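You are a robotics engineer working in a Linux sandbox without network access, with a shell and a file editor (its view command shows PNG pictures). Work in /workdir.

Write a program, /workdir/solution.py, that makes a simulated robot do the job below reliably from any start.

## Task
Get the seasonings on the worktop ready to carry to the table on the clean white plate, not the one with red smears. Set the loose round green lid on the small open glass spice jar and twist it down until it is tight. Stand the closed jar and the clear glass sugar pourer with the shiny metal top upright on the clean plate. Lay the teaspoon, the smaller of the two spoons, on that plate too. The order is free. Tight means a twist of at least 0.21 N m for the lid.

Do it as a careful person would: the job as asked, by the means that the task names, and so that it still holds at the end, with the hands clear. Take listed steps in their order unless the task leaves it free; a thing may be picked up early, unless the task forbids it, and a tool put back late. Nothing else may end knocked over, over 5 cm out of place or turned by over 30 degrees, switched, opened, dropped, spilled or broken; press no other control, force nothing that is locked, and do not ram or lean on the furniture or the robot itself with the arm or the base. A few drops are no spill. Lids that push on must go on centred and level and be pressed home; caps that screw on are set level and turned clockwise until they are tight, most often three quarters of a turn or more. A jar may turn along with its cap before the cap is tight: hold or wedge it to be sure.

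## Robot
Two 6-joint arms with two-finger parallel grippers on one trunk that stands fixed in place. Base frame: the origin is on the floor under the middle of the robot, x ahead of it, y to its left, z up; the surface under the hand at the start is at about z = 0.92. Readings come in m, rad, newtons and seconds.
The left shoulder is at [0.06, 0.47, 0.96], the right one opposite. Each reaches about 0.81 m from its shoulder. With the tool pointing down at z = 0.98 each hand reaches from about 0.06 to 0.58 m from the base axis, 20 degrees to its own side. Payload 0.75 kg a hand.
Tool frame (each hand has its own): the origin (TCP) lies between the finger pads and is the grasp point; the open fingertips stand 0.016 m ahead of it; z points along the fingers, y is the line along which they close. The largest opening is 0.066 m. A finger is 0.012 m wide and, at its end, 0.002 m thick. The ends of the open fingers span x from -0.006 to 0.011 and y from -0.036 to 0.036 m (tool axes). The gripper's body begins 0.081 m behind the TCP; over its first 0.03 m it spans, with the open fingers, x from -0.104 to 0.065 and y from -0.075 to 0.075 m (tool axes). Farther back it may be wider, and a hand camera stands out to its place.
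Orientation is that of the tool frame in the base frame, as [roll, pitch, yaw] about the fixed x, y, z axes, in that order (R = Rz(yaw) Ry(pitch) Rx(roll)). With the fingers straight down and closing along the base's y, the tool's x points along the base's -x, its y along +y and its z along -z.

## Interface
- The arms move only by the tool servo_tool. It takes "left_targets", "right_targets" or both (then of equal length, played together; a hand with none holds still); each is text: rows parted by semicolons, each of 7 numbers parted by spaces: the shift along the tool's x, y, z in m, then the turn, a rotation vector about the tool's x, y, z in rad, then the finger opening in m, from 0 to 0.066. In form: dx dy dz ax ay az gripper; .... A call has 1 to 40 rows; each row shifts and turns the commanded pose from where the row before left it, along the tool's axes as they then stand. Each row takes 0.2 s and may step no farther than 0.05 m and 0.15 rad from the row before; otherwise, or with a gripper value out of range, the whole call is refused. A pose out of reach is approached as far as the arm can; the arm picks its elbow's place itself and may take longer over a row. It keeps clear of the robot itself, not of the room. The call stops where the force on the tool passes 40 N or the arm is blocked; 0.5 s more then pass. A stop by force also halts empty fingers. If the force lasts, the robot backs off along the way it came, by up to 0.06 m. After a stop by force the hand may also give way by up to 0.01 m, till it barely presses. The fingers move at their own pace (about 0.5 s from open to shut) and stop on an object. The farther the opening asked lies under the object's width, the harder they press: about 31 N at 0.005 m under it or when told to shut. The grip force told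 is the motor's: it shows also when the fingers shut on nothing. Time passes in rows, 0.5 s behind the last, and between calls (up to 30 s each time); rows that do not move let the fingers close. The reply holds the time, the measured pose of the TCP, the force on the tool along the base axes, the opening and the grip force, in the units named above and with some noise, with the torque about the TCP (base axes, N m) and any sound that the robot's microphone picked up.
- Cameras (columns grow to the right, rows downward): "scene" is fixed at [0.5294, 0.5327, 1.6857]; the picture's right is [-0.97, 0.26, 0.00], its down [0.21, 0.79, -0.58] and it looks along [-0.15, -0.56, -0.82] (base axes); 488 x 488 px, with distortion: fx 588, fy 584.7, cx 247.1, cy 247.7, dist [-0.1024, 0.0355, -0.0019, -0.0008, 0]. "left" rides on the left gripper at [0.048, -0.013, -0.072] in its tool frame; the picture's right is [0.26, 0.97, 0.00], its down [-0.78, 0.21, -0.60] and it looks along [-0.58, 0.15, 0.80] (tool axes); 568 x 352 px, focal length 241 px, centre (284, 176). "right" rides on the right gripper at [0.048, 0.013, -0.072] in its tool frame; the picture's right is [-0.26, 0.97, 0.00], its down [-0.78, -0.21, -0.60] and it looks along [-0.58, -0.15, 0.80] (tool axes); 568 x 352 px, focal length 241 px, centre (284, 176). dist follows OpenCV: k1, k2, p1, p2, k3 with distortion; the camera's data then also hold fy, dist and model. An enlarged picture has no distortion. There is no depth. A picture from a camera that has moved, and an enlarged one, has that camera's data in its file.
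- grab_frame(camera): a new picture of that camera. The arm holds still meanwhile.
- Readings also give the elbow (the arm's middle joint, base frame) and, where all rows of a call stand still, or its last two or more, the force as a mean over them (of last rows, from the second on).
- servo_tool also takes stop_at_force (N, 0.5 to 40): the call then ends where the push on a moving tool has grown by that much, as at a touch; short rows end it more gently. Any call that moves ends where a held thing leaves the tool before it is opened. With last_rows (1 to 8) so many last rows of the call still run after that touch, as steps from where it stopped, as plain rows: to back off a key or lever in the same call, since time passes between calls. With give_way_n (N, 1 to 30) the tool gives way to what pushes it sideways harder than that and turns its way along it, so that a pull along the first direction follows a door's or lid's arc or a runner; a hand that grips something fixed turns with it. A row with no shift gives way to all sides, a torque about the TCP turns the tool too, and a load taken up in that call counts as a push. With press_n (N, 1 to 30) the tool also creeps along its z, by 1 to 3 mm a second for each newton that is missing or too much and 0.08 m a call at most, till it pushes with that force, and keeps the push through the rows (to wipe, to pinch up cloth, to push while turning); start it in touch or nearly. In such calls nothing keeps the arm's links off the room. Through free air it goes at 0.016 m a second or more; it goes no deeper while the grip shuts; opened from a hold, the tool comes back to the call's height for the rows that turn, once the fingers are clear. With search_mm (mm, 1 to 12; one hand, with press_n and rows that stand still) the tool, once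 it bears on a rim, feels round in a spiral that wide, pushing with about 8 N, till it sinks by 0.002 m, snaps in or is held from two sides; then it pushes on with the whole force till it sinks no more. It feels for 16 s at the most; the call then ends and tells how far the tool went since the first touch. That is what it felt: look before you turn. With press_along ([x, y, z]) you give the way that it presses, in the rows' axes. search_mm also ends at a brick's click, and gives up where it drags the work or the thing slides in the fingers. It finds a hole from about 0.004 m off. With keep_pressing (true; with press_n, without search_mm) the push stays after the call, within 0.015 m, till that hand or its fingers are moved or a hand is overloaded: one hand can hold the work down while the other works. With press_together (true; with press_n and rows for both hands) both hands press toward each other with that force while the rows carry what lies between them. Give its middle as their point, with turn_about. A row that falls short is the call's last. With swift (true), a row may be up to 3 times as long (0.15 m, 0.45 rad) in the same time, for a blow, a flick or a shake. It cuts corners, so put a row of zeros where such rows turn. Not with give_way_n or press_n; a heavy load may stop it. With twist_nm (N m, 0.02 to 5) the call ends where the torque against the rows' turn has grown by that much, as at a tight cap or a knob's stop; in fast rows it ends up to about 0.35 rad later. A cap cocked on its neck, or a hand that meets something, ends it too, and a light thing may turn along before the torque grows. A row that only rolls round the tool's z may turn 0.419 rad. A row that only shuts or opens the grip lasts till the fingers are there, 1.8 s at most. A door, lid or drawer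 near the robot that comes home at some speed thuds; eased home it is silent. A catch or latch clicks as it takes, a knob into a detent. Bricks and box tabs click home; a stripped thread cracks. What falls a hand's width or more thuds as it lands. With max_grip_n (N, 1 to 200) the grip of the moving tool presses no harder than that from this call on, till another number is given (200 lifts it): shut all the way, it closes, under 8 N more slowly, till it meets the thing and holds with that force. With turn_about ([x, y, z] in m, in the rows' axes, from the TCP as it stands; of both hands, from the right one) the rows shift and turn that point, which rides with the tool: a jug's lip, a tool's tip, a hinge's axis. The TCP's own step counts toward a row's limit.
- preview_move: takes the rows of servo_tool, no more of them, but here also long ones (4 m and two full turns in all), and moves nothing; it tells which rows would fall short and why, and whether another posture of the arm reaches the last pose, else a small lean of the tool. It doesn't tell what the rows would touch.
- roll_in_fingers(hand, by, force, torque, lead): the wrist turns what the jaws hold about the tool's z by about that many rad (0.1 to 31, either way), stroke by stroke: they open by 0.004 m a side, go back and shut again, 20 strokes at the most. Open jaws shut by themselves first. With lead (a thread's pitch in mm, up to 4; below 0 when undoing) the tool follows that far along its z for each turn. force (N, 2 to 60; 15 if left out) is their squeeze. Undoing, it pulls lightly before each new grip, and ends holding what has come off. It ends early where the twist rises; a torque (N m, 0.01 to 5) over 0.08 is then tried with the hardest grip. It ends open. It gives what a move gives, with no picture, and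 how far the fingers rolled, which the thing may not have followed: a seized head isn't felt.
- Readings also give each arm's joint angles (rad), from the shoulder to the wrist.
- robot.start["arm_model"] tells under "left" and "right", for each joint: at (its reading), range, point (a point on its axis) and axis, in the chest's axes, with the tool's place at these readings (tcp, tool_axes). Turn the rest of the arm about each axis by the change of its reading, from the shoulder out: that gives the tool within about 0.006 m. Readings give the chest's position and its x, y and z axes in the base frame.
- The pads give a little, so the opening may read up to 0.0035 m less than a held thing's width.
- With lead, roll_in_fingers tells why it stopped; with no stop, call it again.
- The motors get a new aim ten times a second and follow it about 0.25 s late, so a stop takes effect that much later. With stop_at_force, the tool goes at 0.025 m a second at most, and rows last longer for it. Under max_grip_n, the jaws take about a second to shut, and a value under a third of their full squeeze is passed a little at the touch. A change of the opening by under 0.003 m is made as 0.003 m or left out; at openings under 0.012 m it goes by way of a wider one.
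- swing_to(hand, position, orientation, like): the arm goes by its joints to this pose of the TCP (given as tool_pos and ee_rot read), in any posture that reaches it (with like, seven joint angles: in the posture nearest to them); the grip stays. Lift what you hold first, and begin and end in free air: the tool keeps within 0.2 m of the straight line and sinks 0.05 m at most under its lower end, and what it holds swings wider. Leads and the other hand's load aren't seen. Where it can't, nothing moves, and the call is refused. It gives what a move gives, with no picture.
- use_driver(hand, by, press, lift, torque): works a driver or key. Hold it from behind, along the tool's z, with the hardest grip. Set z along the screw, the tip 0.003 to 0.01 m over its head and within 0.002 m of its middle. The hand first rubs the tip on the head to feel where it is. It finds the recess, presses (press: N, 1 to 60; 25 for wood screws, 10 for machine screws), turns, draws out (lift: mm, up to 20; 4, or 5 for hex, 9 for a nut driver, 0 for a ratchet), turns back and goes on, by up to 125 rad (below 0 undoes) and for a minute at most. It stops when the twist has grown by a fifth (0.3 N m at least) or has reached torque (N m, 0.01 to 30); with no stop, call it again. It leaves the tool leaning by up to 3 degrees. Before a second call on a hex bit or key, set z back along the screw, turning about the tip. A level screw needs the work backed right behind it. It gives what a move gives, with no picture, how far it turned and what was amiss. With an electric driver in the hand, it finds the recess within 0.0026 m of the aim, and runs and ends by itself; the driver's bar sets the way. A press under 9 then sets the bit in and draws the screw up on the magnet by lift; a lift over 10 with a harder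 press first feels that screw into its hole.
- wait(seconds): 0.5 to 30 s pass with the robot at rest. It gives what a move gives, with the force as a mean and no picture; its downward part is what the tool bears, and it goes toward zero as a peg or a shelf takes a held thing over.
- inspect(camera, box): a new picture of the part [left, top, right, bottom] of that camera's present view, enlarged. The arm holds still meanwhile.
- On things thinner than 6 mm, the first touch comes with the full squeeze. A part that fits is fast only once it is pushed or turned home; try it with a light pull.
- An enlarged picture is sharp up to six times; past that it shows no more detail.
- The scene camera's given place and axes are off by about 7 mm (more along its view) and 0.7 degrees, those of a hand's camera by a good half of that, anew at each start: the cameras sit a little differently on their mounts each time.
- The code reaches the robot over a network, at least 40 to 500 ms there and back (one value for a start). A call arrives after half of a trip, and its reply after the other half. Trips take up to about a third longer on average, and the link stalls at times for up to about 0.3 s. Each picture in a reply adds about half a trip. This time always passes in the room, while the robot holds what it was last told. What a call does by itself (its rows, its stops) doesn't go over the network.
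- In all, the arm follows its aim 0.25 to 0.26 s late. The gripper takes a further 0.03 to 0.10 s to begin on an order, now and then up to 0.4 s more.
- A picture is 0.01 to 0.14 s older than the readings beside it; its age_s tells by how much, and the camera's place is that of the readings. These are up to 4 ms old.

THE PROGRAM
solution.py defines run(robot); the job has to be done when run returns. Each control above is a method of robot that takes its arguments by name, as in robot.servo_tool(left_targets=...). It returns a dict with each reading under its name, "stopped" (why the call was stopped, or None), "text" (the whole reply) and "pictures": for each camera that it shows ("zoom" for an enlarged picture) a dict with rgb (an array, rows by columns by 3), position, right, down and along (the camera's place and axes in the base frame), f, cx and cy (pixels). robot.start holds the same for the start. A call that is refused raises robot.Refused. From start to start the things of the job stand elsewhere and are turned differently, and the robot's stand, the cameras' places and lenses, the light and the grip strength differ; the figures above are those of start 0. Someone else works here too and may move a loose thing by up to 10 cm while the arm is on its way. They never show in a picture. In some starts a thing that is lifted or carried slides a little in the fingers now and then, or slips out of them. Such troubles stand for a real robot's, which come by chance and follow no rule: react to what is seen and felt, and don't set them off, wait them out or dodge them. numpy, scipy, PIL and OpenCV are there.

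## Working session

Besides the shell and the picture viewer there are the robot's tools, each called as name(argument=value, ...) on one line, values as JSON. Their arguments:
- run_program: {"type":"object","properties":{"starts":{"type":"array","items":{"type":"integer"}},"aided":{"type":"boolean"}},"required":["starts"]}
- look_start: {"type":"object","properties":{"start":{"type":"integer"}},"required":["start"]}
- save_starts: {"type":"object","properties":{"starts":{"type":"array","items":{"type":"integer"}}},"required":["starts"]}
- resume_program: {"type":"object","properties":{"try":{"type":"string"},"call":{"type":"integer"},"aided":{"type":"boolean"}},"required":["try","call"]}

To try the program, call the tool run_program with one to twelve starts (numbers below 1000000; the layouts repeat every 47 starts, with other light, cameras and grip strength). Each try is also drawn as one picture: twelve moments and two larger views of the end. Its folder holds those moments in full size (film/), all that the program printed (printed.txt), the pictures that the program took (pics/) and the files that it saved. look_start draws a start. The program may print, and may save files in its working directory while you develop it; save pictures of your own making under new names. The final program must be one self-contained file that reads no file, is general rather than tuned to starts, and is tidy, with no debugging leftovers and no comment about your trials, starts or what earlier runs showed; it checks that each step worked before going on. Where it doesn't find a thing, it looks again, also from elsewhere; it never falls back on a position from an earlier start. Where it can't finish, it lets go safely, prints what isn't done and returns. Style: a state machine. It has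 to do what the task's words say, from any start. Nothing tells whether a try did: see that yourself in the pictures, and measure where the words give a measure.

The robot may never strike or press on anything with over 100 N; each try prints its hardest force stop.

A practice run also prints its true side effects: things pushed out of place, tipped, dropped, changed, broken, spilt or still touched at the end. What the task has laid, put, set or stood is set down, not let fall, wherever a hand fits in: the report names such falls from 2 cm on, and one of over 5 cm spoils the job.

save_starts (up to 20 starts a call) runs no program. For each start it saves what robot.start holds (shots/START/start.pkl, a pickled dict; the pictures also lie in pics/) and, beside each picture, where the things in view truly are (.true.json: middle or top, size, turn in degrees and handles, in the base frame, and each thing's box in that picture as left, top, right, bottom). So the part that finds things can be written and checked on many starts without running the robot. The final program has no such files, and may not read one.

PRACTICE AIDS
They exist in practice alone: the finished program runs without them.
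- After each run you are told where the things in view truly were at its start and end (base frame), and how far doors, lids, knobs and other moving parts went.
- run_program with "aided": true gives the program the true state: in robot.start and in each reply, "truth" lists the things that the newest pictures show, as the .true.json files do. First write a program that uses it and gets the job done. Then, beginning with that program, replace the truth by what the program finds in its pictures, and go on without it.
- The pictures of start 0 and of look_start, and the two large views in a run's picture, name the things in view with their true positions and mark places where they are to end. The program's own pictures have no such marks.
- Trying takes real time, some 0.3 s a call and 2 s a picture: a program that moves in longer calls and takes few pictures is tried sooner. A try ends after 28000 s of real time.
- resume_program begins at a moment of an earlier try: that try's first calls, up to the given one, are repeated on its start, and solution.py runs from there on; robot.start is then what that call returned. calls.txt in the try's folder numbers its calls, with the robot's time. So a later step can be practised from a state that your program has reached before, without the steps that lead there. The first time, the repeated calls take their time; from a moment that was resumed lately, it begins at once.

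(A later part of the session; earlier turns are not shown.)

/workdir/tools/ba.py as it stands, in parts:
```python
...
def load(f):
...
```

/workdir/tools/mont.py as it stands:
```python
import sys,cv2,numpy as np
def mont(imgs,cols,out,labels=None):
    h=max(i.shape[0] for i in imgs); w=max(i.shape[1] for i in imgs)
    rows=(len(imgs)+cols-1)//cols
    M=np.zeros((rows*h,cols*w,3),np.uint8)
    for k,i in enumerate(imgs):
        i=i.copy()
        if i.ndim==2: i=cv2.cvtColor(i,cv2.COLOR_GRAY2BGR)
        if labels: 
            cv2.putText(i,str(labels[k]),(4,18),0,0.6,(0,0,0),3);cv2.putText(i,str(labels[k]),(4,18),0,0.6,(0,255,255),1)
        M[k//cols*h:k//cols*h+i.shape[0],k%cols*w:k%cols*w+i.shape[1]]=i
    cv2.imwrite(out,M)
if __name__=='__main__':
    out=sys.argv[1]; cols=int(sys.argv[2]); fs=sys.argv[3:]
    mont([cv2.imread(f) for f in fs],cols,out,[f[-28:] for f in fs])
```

run_program(starts=[9070,9029,9032,9064,9065,9067])

```text
start 9070: the program ran to its end; ended at 425 s after 306 calls; force stops 3, the hardest at 40 N; side effects: none; picture: runs/064_start9070/film.png
truly, at the start (base frame, m): teaspoon middle [0.317, -0.032, 0.927], turned -8.0 degrees; side plate middle [0.371, 0.137, 0.93], turned -4.0 degrees; spice jar middle [0.451, -0.09, 0.97], turned -66.0 degrees; sugar pourer middle [0.644, -0.014, 0.987], turned 71.0 degrees; lid middle [0.43, -0.25, 0.929], turned -90.0 degrees; dishwasher tablet middle [0.547, -0.242, 0.931], turned -86.0 degrees; coffee tin lid middle [0.605, -0.145, 0.988], turned -90.0 degrees; dishwasher tablet middle [0.546, -0.283, 0.931], turned -96.0 degrees; mug middle [0.598, 0.175, 0.967], turned 155.0 degrees; ground coffee tin middle [0.605, -0.145, 0.955], turned -90.0 degrees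; tumbler middle [0.555, 0.295, 0.966], turned -90.0 degrees; tablet dish middle [0.565, -0.28, 0.934], turned -90.0 degrees; dishwasher tablet middle [0.585, -0.26, 0.931], turned -82.0 degrees; dishwasher tablet middle [0.582, -0.312, 0.931], turned -102.0 degrees
truly, at the end (base frame, m): teaspoon middle [0.33, 0.13, 0.936], turned 88.0 degrees; side plate middle [0.371, 0.137, 0.93], turned -4.0 degrees; spice jar middle [0.371, 0.099, 0.976], turned -64.0 degrees; sugar pourer middle [0.397, 0.155, 0.994], turned 69.0 degrees; lid middle [0.371, 0.099, 1.021], turned 57.0 degrees; spoon middle [0.35, 0.55, 0.929], turned -90.0 degrees
truly, parts that move: kitchen scale tare button slides from 0 (shut) to 2 (open) mm: -0 at the start, -0 to -0 on the way, -0 at the end; kettle lid turns from 0 (shut) to 82 (open) degrees: -0 at the start, -0 to -0 on the way, -0 at the end; kettle switch turns from 0 (shut) to 14 (open) degrees: 0 at the start, 0 to 0 on the way, 0 at the end; top drawer slides from 0 (shut) to 585 (open) mm: 0 at the start, 0 to 0 on the way, 0 at the end; left hot plate heat dial turns from 210 (shut) to 0 (open) degrees: 210 at the start, 210 to 210 on the way, 210 at the end; second drawer slides from 0 (shut) to 585 (open) mm: 0 at the start, 0 to 0 on the way, 0 at the end; store cupboard drawer slides from 0 (shut) to 585 (open) mm: 0 at the start, 0 to 0 on the way, 0 at the end

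start 9029: the program ran to its end; ended at 405 s after 301 calls; force stops 0; side effects: none; picture: runs/064_start9029/film.png
truly, at the start (base frame, m): teaspoon middle [0.35, -0.125, 0.927], turned -97.0 degrees; side plate middle [0.383, 0.101, 0.93], turned -178.0 degrees; spice jar middle [0.415, -0.094, 0.97], turned -87.0 degrees; sugar pourer middle [0.567, -0.031, 0.987], turned -106.0 degrees; lid middle [0.43, -0.3, 0.929], turned -90.0 degrees; tumbler middle [0.555, 0.245, 0.966], turned -90.0 degrees; mug middle [0.598, 0.125, 0.967], turned 155.0 degrees; coffee tin lid middle [0.605, -0.195, 0.988], turned -90.0 degrees; dishwasher tablet middle [0.547, -0.292, 0.931], turned -86.0 degrees; ground coffee tin middle [0.605, -0.195, 0.955], turned -90.0 degrees; dishwasher tablet middle [0.546, -0.333, 0.931], turned -96.0 degrees; tablet dish middle [0.565, -0.33, 0.934], turned -90.0 degrees; dishwasher tablet middle [0.585, -0.31, 0.931], turned -82.0 degrees; spoon middle [0.35, 0.5, 0.929], turned -90.0 degrees; dishwasher tablet middle [0.582, -0.362, 0.931], turned -102.0 degrees
truly, at the end (base frame, m): teaspoon middle [0.341, 0.091, 0.937], turned -82.0 degrees; side plate middle [0.383, 0.101, 0.93], turned -178.0 degrees; spice jar middle [0.373, 0.137, 0.976], turned -68.0 degrees; sugar pourer middle [0.404, 0.078, 0.994], turned -89.0 degrees; lid middle [0.373, 0.137, 1.021], turned -32.0 degrees; spoon middle [0.35, 0.5, 0.929], turned -90.0 degrees
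truly, parts that move: kitchen scale tare button slides from 0 (shut) to 2 (open) mm: -0 at the start, -0 to -0 on the way, -0 at the end; kettle lid turns from 0 (shut) to 82 (open) degrees: -0 at the start, -0 to -0 on the way, -0 at the end; kettle switch turns from 0 (shut) to 14 (open) degrees: 0 at the start, 0 to 0 on the way, 0 at the end; top drawer slides from 0 (shut) to 585 (open) mm: 0 at the start, 0 to 0 on the way, 0 at the end; left hot plate heat dial turns from 210 (shut) to 0 (open) degrees: 210 at the start, 210 to 210 on the way, 210 at the end; second drawer slides from 0 (shut) to 585 (open) mm: 0 at the start, 0 to 0 on the way, 0 at the end; store cupboard drawer slides from 0 (shut) to 585 (open) mm: 0 at the start, 0 to 0 on the way, 0 at the end

start 9032: the program ran to its end; ended at 446 s after 322 calls; force stops 0; side effects: none; picture: runs/064_start9032/film.png
truly, at the start (base frame, m): teaspoon middle [0.492, -0.03, 0.927], turned -168.0 degrees; side plate middle [0.428, 0.214, 0.93], turned 169.0 degrees; spice jar middle [0.472, -0.119, 0.97], turned 180.0 degrees; sugar pourer middle [0.64, 0.084, 0.987], turned 107.0 degrees; lid middle [0.48, -0.2, 0.929], turned -90.0 degrees; dishwasher tablet middle [0.597, -0.192, 0.931], turned -86.0 degrees; dishwasher tablet middle [0.596, -0.233, 0.931], turned -96.0 degrees; coffee tin lid middle [0.655, -0.095, 0.988], turned -90.0 degrees; tablet dish middle [0.615, -0.23, 0.934], turned -90.0 degrees; dishwasher tablet middle [0.635, -0.21, 0.931], turned -82.0 degrees; ground coffee tin middle [0.655, -0.095, 0.955], turned -90.0 degrees; mug middle [0.648, 0.225, 0.967], turned 155.0 degrees; dishwasher tablet middle [0.632, -0.262, 0.931], turned -102.0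 degrees
truly, at the end (base frame, m): teaspoon middle [0.387, 0.203, 0.937], turned 102.0 degrees; side plate middle [0.428, 0.214, 0.93], turned 169.0 degrees; spice jar middle [0.433, 0.253, 0.976], turned -141.0 degrees; sugar pourer middle [0.445, 0.186, 0.994], turned 104.0 degrees; lid middle [0.433, 0.253, 1.021], turned 47.0 degrees
truly, parts that move: kitchen scale tare button slides from 0 (shut) to 2 (open) mm: -0 at the start, -0 to -0 on the way, -0 at the end; top drawer slides from 0 (shut) to 585 (open) mm: 0 at the start, 0 to 0 on the way, 0 at the end; kettle switch turns from 0 (shut) to 14 (open) degrees: 0 at the start, 0 to 0 on the way, 0 at the end; kettle lid turns from 0 (shut) to 82 (open) degrees: -0 at the start, -0 to -0 on the way, -0 at the end; left hot plate heat dial turns from 210 (shut) to 0 (open) degrees: 210 at the start, 210 to 210 on the way, 210 at the end; store cupboard drawer slides from 0 (shut) to 585 (open) mm: 0 at the start, 0 to 0 on the way, 0 at the end

start 9064: the program ran to its end; ended at 495 s after 323 calls; force stops 0; side effects: none; picture: runs/064_start9064/film.png
truly, at the start (base frame, m): teaspoon middle [0.311, 0.024, 0.927], turned 138.0 degrees; side plate middle [0.384, 0.216, 0.93], turned 176.0 degrees; spice jar middle [0.453, -0.055, 0.97], turned -163.0 degrees; sugar pourer middle [0.615, -0.013, 0.987], turned 5.0 degrees; lid middle [0.43, -0.25, 0.929], turned -90.0 degrees; tumbler middle [0.555, 0.295, 0.966], turned -90.0 degrees; mug middle [0.598, 0.175, 0.967], turned 155.0 degrees; coffee tin lid middle [0.605, -0.145, 0.988], turned -90.0 degrees; dishwasher tablet middle [0.547, -0.242, 0.931], turned -86.0 degrees; ground coffee tin middle [0.605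, -0.145, 0.955], turned -90.0 degrees; spoon middle [0.35, 0.55, 0.929], turned -90.0 degrees; dishwasher tablet middle [0.546, -0.283, 0.931], turned -96.0 degrees; espresso cup middle [0.605, 0.39, 0.948], turned -140.0 degrees; tablet dish middle [0.565, -0.28, 0.934], turned -90.0 degrees; dishwasher tablet middle [0.585, -0.26, 0.931], turned -82.0 degrees; mug middle [0.565, 0.485, 0.967], turned -55.0 degrees
truly, at the end (base frame, m): teaspoon middle [0.343, 0.208, 0.937], turned 102.0 degrees; side plate middle [0.384, 0.216, 0.93], turned 176.0 degrees; spice jar middle [0.394, 0.249, 0.976], turned -136.0 degrees; sugar pourer middle [0.394, 0.186, 0.994], turned 8.0 degrees; lid middle [0.394, 0.249, 1.021], turned -31.0 degrees; spoon middle [0.35, 0.55, 0.929], turned -90.0 degrees
truly, parts that move: kitchen scale tare button slides from 0 (shut) to 2 (open) mm: -0 at the start, -0 to -0 on the way, -0 at the end; kettle lid turns from 0 (shut) to 82 (open) degrees: -0 at the start, -0 to -0 on the way, -0 at the end; kettle switch turns from 0 (shut) to 14 (open) degrees: 0 at the start, 0 to 0 on the way, 0 at the end; top drawer slides from 0 (shut) to 585 (open) mm: 0 at the start, 0 to 0 on the way, 0 at the end; left hot plate heat dial turns from 210 (shut) to 0 (open) degrees: 210 at the start, 210 to 210 on the way, 210 at the end; second drawer slides from 0 (shut) to 585 (open) mm: 0 at the start, 0 to 0 on the way, 0 at the end; store cupboard drawer slides from 0 (shut) to 585 (open) mm: 0 at the start, 0 to 0 on the way, 0 at the end

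start 9065: the program ran to its end; ended at 662 s after 469 calls; force stops 0; side effects: none; picture: runs/064_start9065/film.png
truly, at the start (base frame, m): teaspoon middle [0.332, -0.124, 0.927], turned 84.0 degrees; side plate middle [0.391, 0.208, 0.93], turned 94.0 degrees; spice jar middle [0.457, -0.012, 0.97], turned -87.0 degrees; sugar pourer middle [0.62, 0.047, 0.987], turned 0.0 degrees; lid middle [0.43, -0.25, 0.929], turned -90.0 degrees; coffee tin lid middle [0.605, -0.145, 0.988], turned -90.0 degrees; dishwasher tablet middle [0.547, -0.242, 0.931], turned -86.0 degrees; tumbler middle [0.555, 0.295, 0.966], turned -90.0 degrees; ground coffee tin middle [0.605, -0.145, 0.955], turned -90.0 degrees; mug middle [0.598, 0.175, 0.967], turned 155.0 degrees; dishwasher tablet middle [0.546, -0.283, 0.931], turned -96.0 degrees; tablet dish middle [0.565, -0.28, 0.934], turned -90.0 degrees; dishwasher tablet middle [0.585, -0.26, 0.931], turned -82.0 degrees; dishwasher tablet middle [0.582, -0.312, 0.931], turned -102.0 degrees; spoon middle [0.35, 0.55, 0.929], turned -90.0 degrees
truly, at the end (base frame, m): teaspoon middle [0.352, 0.197, 0.936], turned 101.0 degrees; side plate middle [0.391, 0.208, 0.93], turned 94.0 degrees; spice jar middle [0.401, 0.24, 0.976], turned -80.0 degrees; sugar pourer middle [0.393, 0.18, 0.994], turned -3.0 degrees; lid middle [0.401, 0.24, 1.021], turned -44.0 degrees; spoon middle [0.35, 0.55, 0.929], turned -90.0 degrees
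truly, parts that move: kitchen scale tare button slides from 0 (shut) to 2 (open) mm: -0 at the start, -0 to -0 on the way, -0 at the end; kettle switch turns from 0 (shut) to 14 (open) degrees: 0 at the start, 0 to 0 on the way, 0 at the end; kettle lid turns from 0 (shut) to 82 (open) degrees: -0 at the start, -0 to -0 on the way, -0 at the end; top drawer slides from 0 (shut) to 585 (open) mm: 0 at the start, 0 to 0 on the way, 0 at the end; left hot plate heat dial turns from 210 (shut) to 0 (open) degrees: 210 at the start, 210 to 210 on the way, 210 at the end; second drawer slides from 0 (shut) to 585 (open) mm: 0 at the start, 0 to 0 on the way, 0 at the end; store cupboard drawer slides from 0 (shut) to 585 (open) mm: 0 at the start, 0 to 0 on the way, 0 at the end
In seat_lid: the lid has tipped in the fingers.
In stand_jar: the jar has slid in the fingers.
In stand_jar: the jar has slid in the fingers.

start 9067: the program ran to its end; ended at 671 s after 342 calls; force stops 0; side effects: none; picture: runs/064_start9067/film.png
truly, at the start (base frame, m): teaspoon middle [0.374, -0.192, 0.927], turned -168.0 degrees; side plate middle [0.396, 0.167, 0.93], turned -9.0 degrees; spice jar middle [0.496, -0.066, 0.97], turned 59.0 degrees; sugar pourer middle [0.649, -0.039, 0.987], turned 67.0 degrees; lid middle [0.48, -0.3, 0.929], turned -90.0 degrees; tumbler middle [0.605, 0.245, 0.966], turned -90.0 degrees; mug middle [0.648, 0.125, 0.967], turned 155.0 degrees; coffee tin lid middle [0.655, -0.195, 0.988], turned -90.0 degrees; dishwasher tablet middle [0.597, -0.292, 0.931], turned -86.0 degrees; ground coffee tin middle [0.655, -0.195, 0.955], turned -90.0 degrees; dishwasher tablet middle [0.596, -0.333, 0.931], turned -96.0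 degrees
truly, at the end (base frame, m): teaspoon middle [0.357, 0.161, 0.936], turned 101.0 degrees; side plate middle [0.396, 0.167, 0.93], turned -9.0 degrees; spice jar middle [0.408, 0.202, 0.976], turned 78.0 degrees; sugar pourer middle [0.409, 0.141, 0.994], turned 87.0 degrees; lid middle [0.408, 0.202, 1.021], turned -10.0 degrees; spoon middle [0.4, 0.5, 0.929], turned -90.0 degrees
truly, parts that move: kitchen scale tare button slides from 0 (shut) to 2 (open) mm: -0 at the start, -0 to -0 on the way, -0 at the end; top drawer slides from 0 (shut) to 585 (open) mm: 0 at the start, 0 to 0 on the way, 0 at the end; kettle switch turns from 0 (shut) to 14 (open) degrees: 0 at the start, 0 to 0 on the way, 0 at the end; left hot plate heat dial turns from 210 (shut) to 0 (open) degrees: 210 at the start, 210 to 210 on the way, 210 at the end; kettle lid turns from 0 (shut) to 82 (open) degrees: -0 at the start, -0 to -0 on the way, -0 at the end; second drawer slides from 0 (shut) to 585 (open) mm: 0 at the start, 0 to 0 on the way, 0 at the end
```

```bash
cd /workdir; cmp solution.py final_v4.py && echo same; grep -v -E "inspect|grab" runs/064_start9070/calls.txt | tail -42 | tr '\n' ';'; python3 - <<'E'
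import glob,sys,cv2
sys.path.insert(0,'tools')
from mont import mont
ds=sorted(glob.glob('runs/064_*'))
ims=[cv2.imread(sorted(glob.glob(d+'/pics/*zoom*.png'))[-11]) for d in ds]
mont(ims,3,'view/end064.png',[d[-9:] for d in ds])
E
```

```text
same
211 308.4 s servo_tool;212 309.2 s servo_tool;213 310.4 s servo_tool;214 311.8 s servo_tool;215 313.4 s servo_tool;216 320.5 s servo_tool;217 321.7 s servo_tool;218 323.9 s servo_tool;219 326.1 s servo_tool;220 332.5 s servo_tool;224 338.3 s servo_tool;228 340.6 s servo_tool;232 344.0 s servo_tool;233 345.2 s servo_tool;234 349.7 s servo_tool;241 352.9 s servo_tool;248 356.4 s servo_tool;255 359.3 s servo_tool;256 361.3 s servo_tool;257 363.4 s servo_tool;258 365.8 s servo_tool;259 367.4 s servo_tool;260 372.6 s servo_tool;264 381.6 s servo_tool;268 384.1 s servo_tool;272 387.9 s servo_tool;273 388.9 s servo_tool;274 389.9 s servo_tool;275 391.2 s servo_tool;276 393.5 s servo_tool;277 394.3 s swing_to;278 396.1 s servo_tool;279 397.0 s swing_to;280 398.2 s servo_tool;281 399.1 s swing_to;282 405.7 s servo_tool;286 408.0 s servo_tool;287 410.1 s servo_tool;288 411.3 s servo_tool;289 413.5 s servo_tool;290 415.2 s servo_tool;291 421.4 s servo_tool;
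```

View /workdir/view/end064.png

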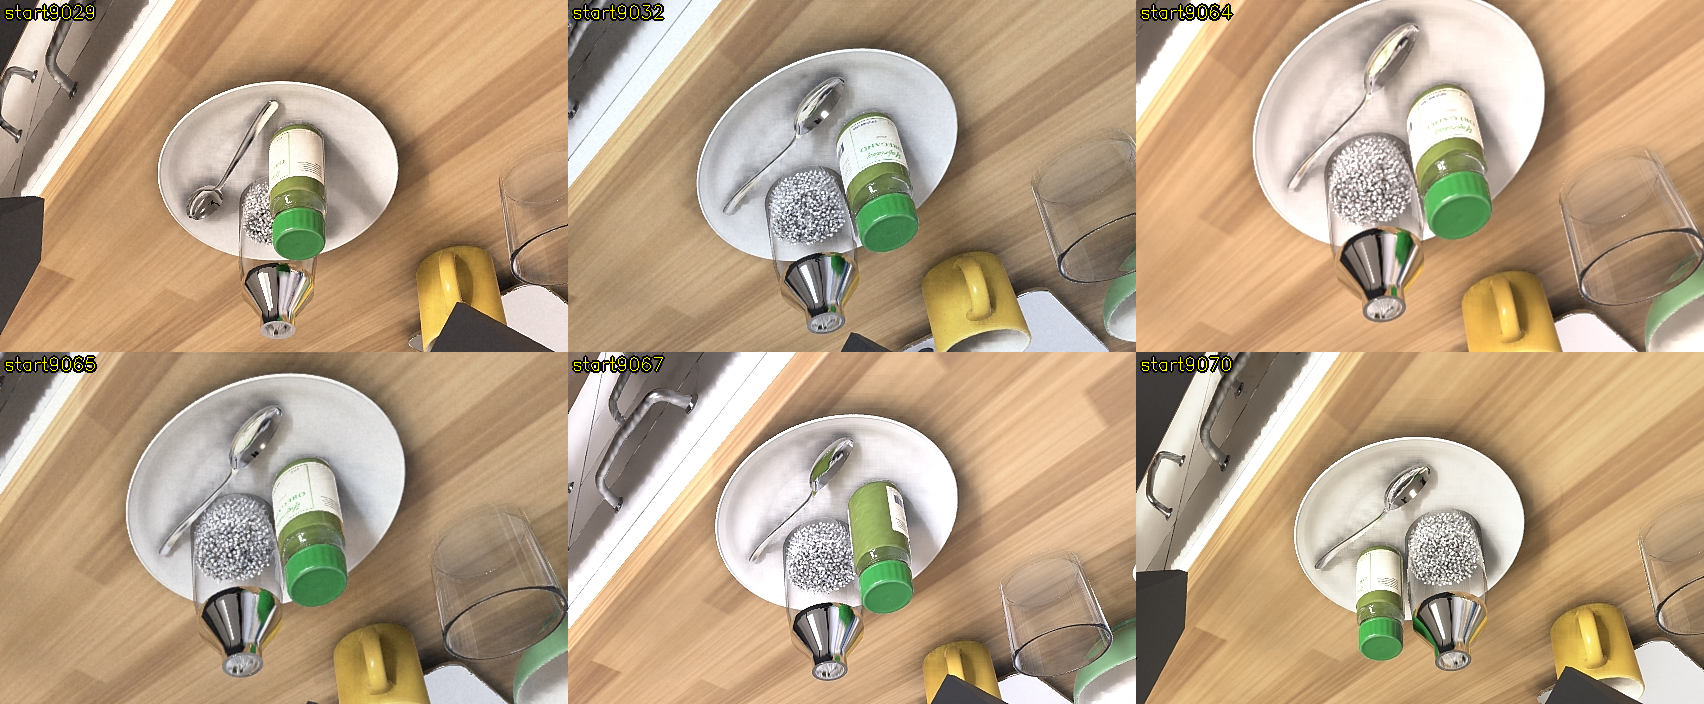

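run_program(starts=[9117,9071,9078,9081,9096,9107])

```text
start 9117: the program ran to its end; ended at 421 s after 304 calls; force stops 1, the hardest at 40 N; side effects: none; picture: runs/065_start9117/film.png
truly, at the start (base frame, m): teaspoon middle [0.317, -0.032, 0.927], turned -8.0 degrees; side plate middle [0.371, 0.137, 0.93], turned -4.0 degrees; spice jar middle [0.451, -0.09, 0.97], turned -66.0 degrees; sugar pourer middle [0.644, -0.014, 0.987], turned 71.0 degrees; lid middle [0.43, -0.25, 0.929], turned -90.0 degrees; coffee tin lid middle [0.605, -0.145, 0.988], turned -90.0 degrees; dishwasher tablet middle [0.547, -0.242, 0.931], turned -86.0 degrees; dishwasher tablet middle [0.546, -0.283, 0.931], turned -96.0 degrees; ground coffee tin middle [0.605, -0.145, 0.955], turned -90.0 degrees; mug middle [0.598, 0.175, 0.967], turned 155.0 degrees; tumbler middle [0.555, 0.295, 0.966], turned -90.0 degrees; tablet dish middle [0.565, -0.28, 0.934], turned -90.0 degrees; dishwasher tablet middle [0.585, -0.26, 0.931], turned -82.0 degrees; dishwasher tablet middle [0.582, -0.312, 0.931], turned -102.0 degrees
truly, at the end (base frame, m): teaspoon middle [0.323, 0.145, 0.938], turned 79.0 degrees; side plate middle [0.371, 0.137, 0.93], turned -4.0 degrees; spice jar middle [0.361, 0.101, 0.976], turned -50.0 degrees; sugar pourer middle [0.396, 0.154, 0.994], turned 66.0 degrees; lid middle [0.361, 0.101, 1.021], turned 62.0 degrees; spoon middle [0.35, 0.55, 0.929], turned -90.0 degrees
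truly, parts that move: kitchen scale tare button slides from 0 (shut) to 2 (open) mm: -0 at the start, -0 to -0 on the way, -0 at the end; kettle lid turns from 0 (shut) to 82 (open) degrees: -0 at the start, -0 to -0 on the way, -0 at the end; kettle switch turns from 0 (shut) to 14 (open) degrees: 0 at the start, 0 to 0 on the way, 0 at the end; top drawer slides from 0 (shut) to 585 (open) mm: 0 at the start, 0 to 0 on the way, 0 at the end; left hot plate heat dial turns from 210 (shut) to 0 (open) degrees: 210 at the start, 210 to 210 on the way, 210 at the end; second drawer slides from 0 (shut) to 585 (open) mm: 0 at the start, 0 to 0 on the way, 0 at the end; store cupboard drawer slides from 0 (shut) to 585 (open) mm: 0 at the start, 0 to 0 on the way, 0 at the end

start 9071: the program ran to its end; ended at 406 s after 304 calls; force stops 0; side effects: none; picture: runs/065_start9071/film.png
truly, at the start (base frame, m): teaspoon middle [0.31, 0.016, 0.927], turned -63.0 degrees; side plate middle [0.361, 0.231, 0.93], turned -5.0 degrees; spice jar middle [0.455, -0.022, 0.97], turned 91.0 degrees; sugar pourer middle [0.57, 0.005, 0.987], turned 37.0 degrees; lid middle [0.43, -0.25, 0.929], turned -90.0 degrees; tumbler middle [0.555, 0.295, 0.966], turned -90.0 degrees; coffee tin lid middle [0.605, -0.145, 0.988], turned -90.0 degrees; dishwasher tablet middle [0.547, -0.242, 0.931], turned -86.0 degrees; mug middle [0.598, 0.175, 0.967], turned 155.0 degrees; dishwasher tablet middle [0.546, -0.283, 0.931], turned -96.0 degrees; ground coffee tin middle [0.605, -0.145, 0.955], turned -90.0 degrees; spoon middle [0.35, 0.55, 0.929], turned -90.0 degrees; tablet dish middle [0.565, -0.28, 0.934], turned -90.0 degrees; dishwasher tablet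 middle [0.585, -0.26, 0.931], turned -82.0 degrees; espresso cup middle [0.605, 0.39, 0.948], turned -140.0 degrees; dishwasher tablet middle [0.582, -0.312, 0.931], turned -102.0 degrees
truly, at the end (base frame, m): teaspoon middle [0.314, 0.221, 0.938], turned 102.0 degrees; side plate middle [0.361, 0.231, 0.93], turned -5.0 degrees; spice jar middle [0.362, 0.264, 0.976], turned 113.0 degrees; sugar pourer middle [0.37, 0.197, 0.994], turned 39.0 degrees; lid middle [0.362, 0.264, 1.021], turned -12.0 degrees; spoon middle [0.35, 0.55, 0.929], turned -90.0 degrees
truly, parts that move: kitchen scale tare button slides from 0 (shut) to 2 (open) mm: -0 at the start, -0 to -0 on the way, -0 at the end; kettle lid turns from 0 (shut) to 82 (open) degrees: -0 at the start, -0 to -0 on the way, -0 at the end; kettle switch turns from 0 (shut) to 14 (open) degrees: 0 at the start, 0 to 0 on the way, 0 at the end; top drawer slides from 0 (shut) to 585 (open) mm: 0 at the start, 0 to 0 on the way, 0 at the end; left hot plate heat dial turns from 210 (shut) to 0 (open) degrees: 210 at the start, 210 to 210 on the way, 210 at the end; second drawer slides from 0 (shut) to 585 (open) mm: 0 at the start, 0 to 0 on the way, 0 at the end

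start 9078: the program ran to its end; ended at 488 s after 394 calls; force stops 0; side effects: none; picture: runs/065_start9078/film.png
truly, at the start (base frame, m): teaspoon middle [0.489, -0.018, 0.927], turned -172.0 degrees; side plate middle [0.446, 0.161, 0.93], turned -179.0 degrees; spice jar middle [0.456, -0.128, 0.97], turned 23.0 degrees; sugar pourer middle [0.573, -0.119, 0.987], turned 7.0 degrees; lid middle [0.53, -0.25, 0.929], turned -90.0 degrees; dishwasher tablet middle [0.647, -0.242, 0.931], turned -86.0 degrees
truly, at the end (base frame, m): teaspoon middle [0.409, 0.155, 0.936], turned 99.0 degrees; side plate middle [0.446, 0.161, 0.93], turned -179.0 degrees; spice jar middle [0.458, 0.197, 0.976], turned 52.0 degrees; sugar pourer middle [0.463, 0.134, 0.994], turned 29.0 degrees; lid middle [0.458, 0.197, 1.021], turned -5.0 degrees
truly, parts that move: kitchen scale tare button slides from 0 (shut) to 2 (open) mm: -0 at the start, -0 to -0 on the way, -0 at the end; top drawer slides from 0 (shut) to 585 (open) mm: 0 at the start, 0 to 0 on the way, 0 at the end; kettle switch turns from 0 (shut) to 14 (open) degrees: 0 at the start, 0 to 0 on the way, 0 at the end; left hot plate heat dial turns from 210 (shut) to 0 (open) degrees: 210 at the start, 210 to 210 on the way, 210 at the end; kettle lid turns from 0 (shut) to 82 (open) degrees: -0 at the start, -0 to -0 on the way, -0 at the end; second drawer slides from 0 (shut) to 585 (open) mm: 0 at the start, 0 to 0 on the way, 0 at the end; store cupboard drawer slides from 0 (shut) to 585 (open) mm: 0 at the start, 0 to 0 on the way, 0 at the end
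In lay_spoon: the spoon isn't in the fingers as it should be.
In lay_spoon: the left arm was stopped: stopped in row 10 (left hand): the held thing left the tool; the commanded pose is now the measured one.

start 9081: the program ran to its end; ended at 448 s after 334 calls; force stops 0; side effects: none; picture: runs/065_start9081/film.png
truly, at the start (base frame, m): teaspoon middle [0.343, -0.026, 0.927], turned -37.0 degrees; side plate middle [0.341, 0.212, 0.93], turned 7.0 degrees; spice jar middle [0.5, -0.17, 0.97], turned -170.0 degrees; sugar pourer middle [0.573, -0.041, 0.987], turned 117.0 degrees; lid middle [0.43, -0.25, 0.929], turned -90.0 degrees; coffee tin lid middle [0.605, -0.145, 0.988], turned -90.0 degrees; dishwasher tablet middle [0.547, -0.242, 0.931], turned -86.0 degrees; dishwasher tablet middle [0.546, -0.283, 0.931], turned -96.0 degrees; ground coffee tin middle [0.605, -0.145, 0.955], turned -90.0 degrees; tumbler middle [0.555, 0.295, 0.966], turned -90.0 degrees; mug middle [0.598, 0.175, 0.967], turned 155.0 degrees; tablet dish middle [0.565, -0.28, 0.934], turned -90.0 degrees; dishwasher tablet middle [0.585, -0.26, 0.931], turned -82.0 degrees; dishwasher tablet middle [0.582, -0.312, 0.931], turned -102.0 degrees
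truly, at the end (base frame, m): teaspoon middle [0.298, 0.206, 0.937], turned 101.0 degrees; side plate middle [0.341, 0.212, 0.93], turned 7.0 degrees; spice jar middle [0.341, 0.248, 0.976], turned -141.0 degrees; sugar pourer middle [0.355, 0.181, 0.994], turned 145.0 degrees; lid middle [0.341, 0.248, 1.021], turned -35.0 degrees; spoon middle [0.35, 0.55, 0.929], turned -90.0 degrees
truly, parts that move: kitchen scale tare button slides from 0 (shut) to 2 (open) mm: -0 at the start, -0 to -0 on the way, -0 at the end; kettle lid turns from 0 (shut) to 82 (open) degrees: -0 at the start, -0 to -0 on the way, -0 at the end; kettle switch turns from 0 (shut) to 14 (open) degrees: 0 at the start, 0 to 0 on the way, 0 at the end; top drawer slides from 0 (shut) to 585 (open) mm: 0 at the start, 0 to 0 on the way, 0 at the end; left hot plate heat dial turns from 210 (shut) to 0 (open) degrees: 210 at the start, 210 to 210 on the way, 210 at the end
In lay_spoon: the spoon isn't in the fingers as it should be.

start 9096: the program ran to its end; ended at 663 s after 364 calls; force stops 0; side effects: none; picture: runs/065_start9096/film.png
truly, at the start (base frame, m): teaspoon middle [0.399, -0.104, 0.927], turned -18.0 degrees; side plate middle [0.357, 0.191, 0.93], turned -94.0 degrees; spice jar middle [0.442, -0.225, 0.97], turned -83.0 degrees; sugar pourer middle [0.442, 0.003, 0.987], turned 13.0 degrees; lid middle [0.43, -0.3, 0.929], turned -90.0 degrees; coffee tin lid middle [0.605, -0.195, 0.988], turned -90.0 degrees; tumbler middle [0.555, 0.245, 0.966], turned -90.0 degrees; dishwasher tablet middle [0.547, -0.292, 0.931], turned -86.0 degrees; mug middle [0.598, 0.125, 0.967], turned 155.0 degrees; ground coffee tin middle [0.605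, -0.195, 0.955], turned -90.0 degrees; dishwasher tablet middle [0.546, -0.333, 0.931], turned -96.0 degrees; tablet dish middle [0.565, -0.33, 0.934], turned -90.0 degrees; dishwasher tablet middle [0.585, -0.31, 0.931], turned -82.0 degrees; dishwasher tablet middle [0.582, -0.362, 0.931], turned -102.0 degrees
truly, at the end (base frame, m): teaspoon middle [0.317, 0.199, 0.937], turned 78.0 degrees; side plate middle [0.357, 0.191, 0.93], turned -94.0 degrees; spice jar middle [0.379, 0.223, 0.976], turned -46.0 degrees; sugar pourer middle [0.355, 0.16, 0.994], turned 18.0 degrees; lid middle [0.379, 0.223, 1.021], turned -11.0 degrees; spoon middle [0.35, 0.5, 0.929], turned -90.0 degrees
truly, parts that move: kitchen scale tare button slides from 0 (shut) to 2 (open) mm: -0 at the start, -0 to -0 on the way, -0 at the end; kettle lid turns from 0 (shut) to 82 (open) degrees: -0 at the start, -0 to -0 on the way, -0 at the end; kettle switch turns from 0 (shut) to 14 (open) degrees: 0 at the start, 0 to 0 on the way, 0 at the end; top drawer slides from 0 (shut) to 585 (open) mm: 0 at the start, 0 to 0 on the way, 0 at the end; left hot plate heat dial turns from 210 (shut) to 0 (open) degrees: 210 at the start, 210 to 210 on the way, 210 at the end; second drawer slides from 0 (shut) to 585 (open) mm: 0 at the start, 0 to 0 on the way, 0 at the end; store cupboard drawer slides from 0 (shut) to 585 (open) mm: 0 at the start, 0 to 0 on the way, 0 at the end
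In lay_spoon: the spoon isn't in the fingers as it should be.

start 9107: the program ran to its end; ended at 424 s after 307 calls; force stops 0; side effects: none; picture: runs/065_start9107/film.png
truly, at the start (base frame, m): teaspoon middle [0.289, -0.15, 0.927], turned -69.0 degrees; side plate middle [0.34, 0.223, 0.93], turned -11.0 degrees; spice jar middle [0.453, -0.12, 0.97], turned 164.0 degrees; sugar pourer middle [0.476, -0.022, 0.987], turned -46.0 degrees; lid middle [0.43, -0.25, 0.929], turned -90.0 degrees; coffee tin lid middle [0.605, -0.145, 0.988], turned -90.0 degrees; dishwasher tablet middle [0.547, -0.242, 0.931], turned -86.0 degrees; mug middle [0.598, 0.175, 0.967], turned 155.0 degrees; dishwasher tablet middle [0.546, -0.283, 0.931], turned -96.0 degrees; ground coffee tin middle [0.605, -0.145, 0.955], turned -90.0 degrees; tumbler middle [0.555, 0.295, 0.966], turned -90.0 degrees; tablet dish middle [0.565, -0.28, 0.934], turned -90.0 degrees; dishwasher tablet middle [0.585, -0.26, 0.931], turned -82.0 degrees; dishwasher tablet middle [0.582, -0.312, 0.931], turned -102.0 degrees
truly, at the end (base frame, m): teaspoon middle [0.297, 0.242, 0.938], turned 67.0 degrees; side plate middle [0.34, 0.223, 0.93], turned -11.0 degrees; spice jar middle [0.361, 0.256, 0.976], turned -168.0 degrees; sugar pourer middle [0.334, 0.19, 0.994], turned -41.0 degrees; lid middle [0.361, 0.256, 1.021], turned -16.0 degrees; spoon middle [0.35, 0.55, 0.929], turned -90.0 degrees
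truly, parts that move: kitchen scale tare button slides from 0 (shut) to 2 (open) mm: -0 at the start, -0 to -0 on the way, -0 at the end; kettle switch turns from 0 (shut) to 14 (open) degrees: 0 at the start, 0 to 0 on the way, 0 at the end; kettle lid turns from 0 (shut) to 82 (open) degrees: -0 at the start, -0 to -0 on the way, -0 at the end; top drawer slides from 0 (shut) to 585 (open) mm: 0 at the start, 0 to 0 on the way, 0 at the end; left hot plate heat dial turns from 210 (shut) to 0 (open) degrees: 210 at the start, 210 to 210 on the way, 210 at the end
```

```bash
cd /workdir; cmp solution.py final_v4.py && cmp solution.py runs/065_start9107/solution.py && echo "solution.py is the tested file"; grep -n -i -E "truth|trace|debug|open\(|pickle|imwrite" solution.py; grep -n "^import\|^from" solution.py; for d in runs/064_* runs/065_*; do echo "$d: $(cat $d/printed.txt | tr '\n' ' ')"; done; grep -v -E "inspect|grab" runs/065_start9117/calls.txt | tail -18 | tr '\n' ';'; python3 - <<'E'
import glob,sys,cv2,pickle,numpy as np
sys.path.insert(0,'tools')
from mont import mont
ds=sorted(glob.glob('runs/065_*'))
ims=[cv2.imread(sorted(glob.glob(d+'/pics/*zoom*.png'))[-11]) for d in ds]
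mont(ims,3,'view/end065.png',[d[-9:] for d in ds])
print()
for d in sorted(glob.glob('runs/05[67]_*')+glob.glob('runs/060_*')):
    L=pickle.load(open(d+'/log.pkl','rb')); S=[k for n,k,r in L if n=='mark' and k['name']=='stroke']
    print(d,'first stroke median',np.median(S[0]['torques']),'last',S[-1]['torques'][-3:],'turned %.1f'%S[-1]['turned'])
E
```

```text
solution.py is the tested file
7:import collections
8:import contextlib
9:import copy
10:import itertools
12:import cv2
13:import numpy as np
14:from scipy import ndimage
15:from scipy.spatial.transform import Rotation
runs/064_start9029: 
runs/064_start9032: 
runs/064_start9064: 
runs/064_start9065: In seat_lid: the lid has tipped in the fingers. In stand_jar: the jar has slid in the fingers. In stand_jar: the jar has slid in the fingers. 
runs/064_start9067: 
runs/064_start9070: 
runs/065_start9071: 
runs/065_start9078: In lay_spoon: the spoon isn't in the fingers as it should be. In lay_spoon: the left arm was stopped: stopped in row 10 (left hand): the held thing left the tool; the commanded pose is now the measured one. 
runs/065_start9081: In lay_spoon: the spoon isn't in the fingers as it should be. 
runs/065_start9096: In lay_spoon: the spoon isn't in the fingers as it should be. 
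runs/065_start9107: 
runs/065_start9117: 
260 367.1 s servo_tool;261 372.3 s servo_tool;265 381.0 s servo_tool;269 383.5 s servo_tool;273 387.2 s servo_tool;274 388.2 s servo_tool;275 389.2 s servo_tool;276 390.2 s servo_tool;277 391.8 s servo_tool;278 393.9 s servo_tool;279 394.7 s swing_to;280 402.0 s servo_tool;284 404.5 s servo_tool;285 406.5 s servo_tool;286 407.7 s servo_tool;287 409.9 s servo_tool;288 411.5 s servo_tool;289 417.8 s servo_tool;
runs/056_start7013 first stroke median 8.0 last [40, 42, 46] turned 4.8
runs/056_start7016 first stroke median 7.0 last [43, 45, 46] turned 4.7
runs/056_start7022 first stroke median 7.0 last [42, 44, 44] turned 4.7
runs/056_start7023 first stroke median 4.5 last [41, 42, 49] turned 4.7
runs/056_start7028 first stroke median 9.0 last [43, 41, 53] turned 4.8
runs/056_start7047 first stroke median 9.0 last [40, 47, 46] turned 4.7
runs/057_start7014 first stroke median 8.0 last [39, 37, 50] turned 4.9
runs/057_start7018 first stroke median 7.0 last [42, 46, 47] turned 4.7
runs/057_start7021 first stroke median 9.5 last [43, 46, 54] turned 4.8
runs/057_start7025 first stroke median 7.5 last [35, 39, 44] turned 4.8
runs/057_start7039 first stroke median 8.0 last [40, 42, 44] turned 4.7
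runs/057_start7044 first stroke median 6.5 last [45, 47, 48] turned 4.8
runs/060_start8036 first stroke median 6.5 last [37, 36, 43] turned 4.7
```

View /workdir/view/end065.png

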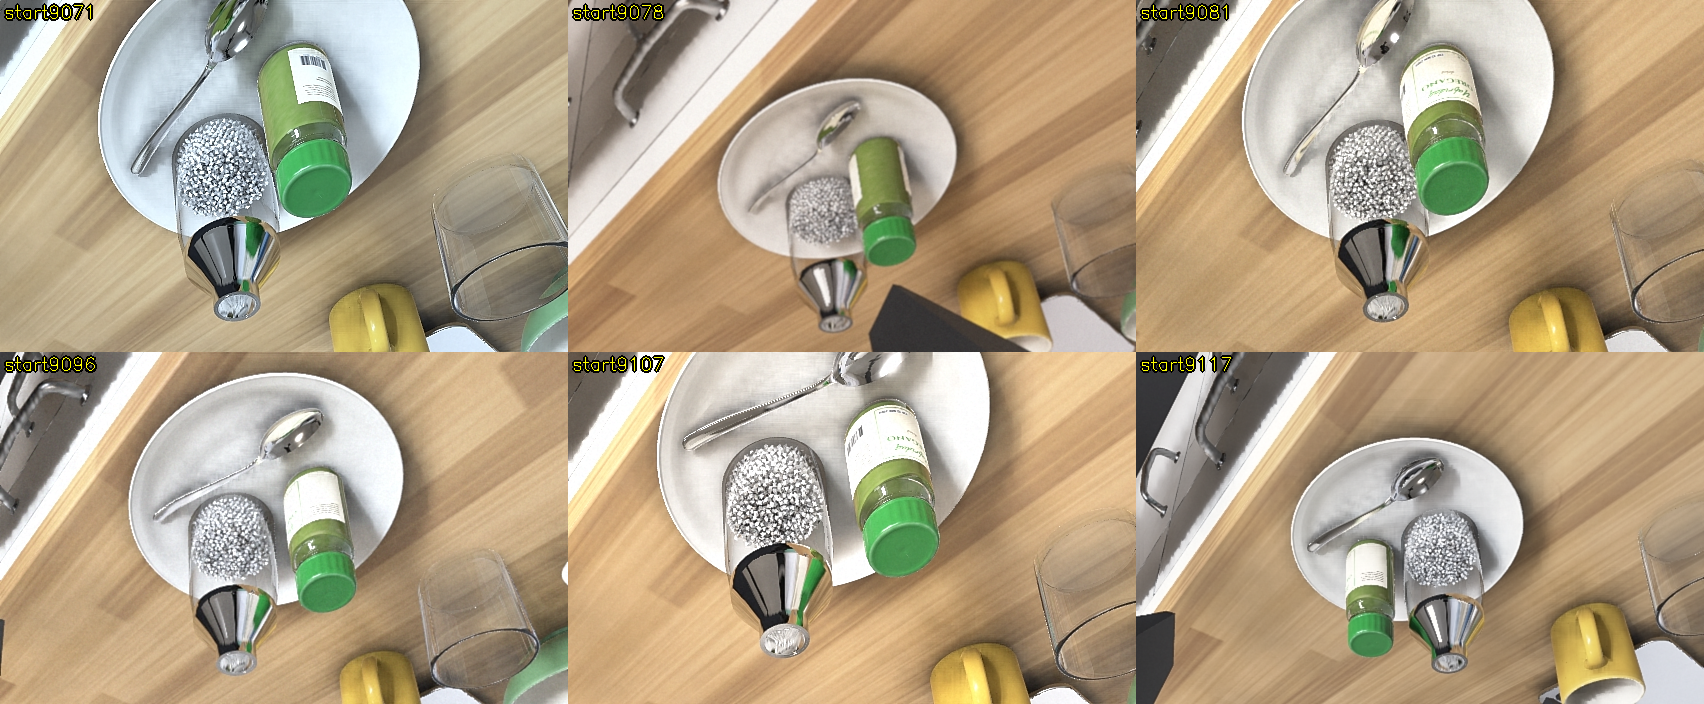

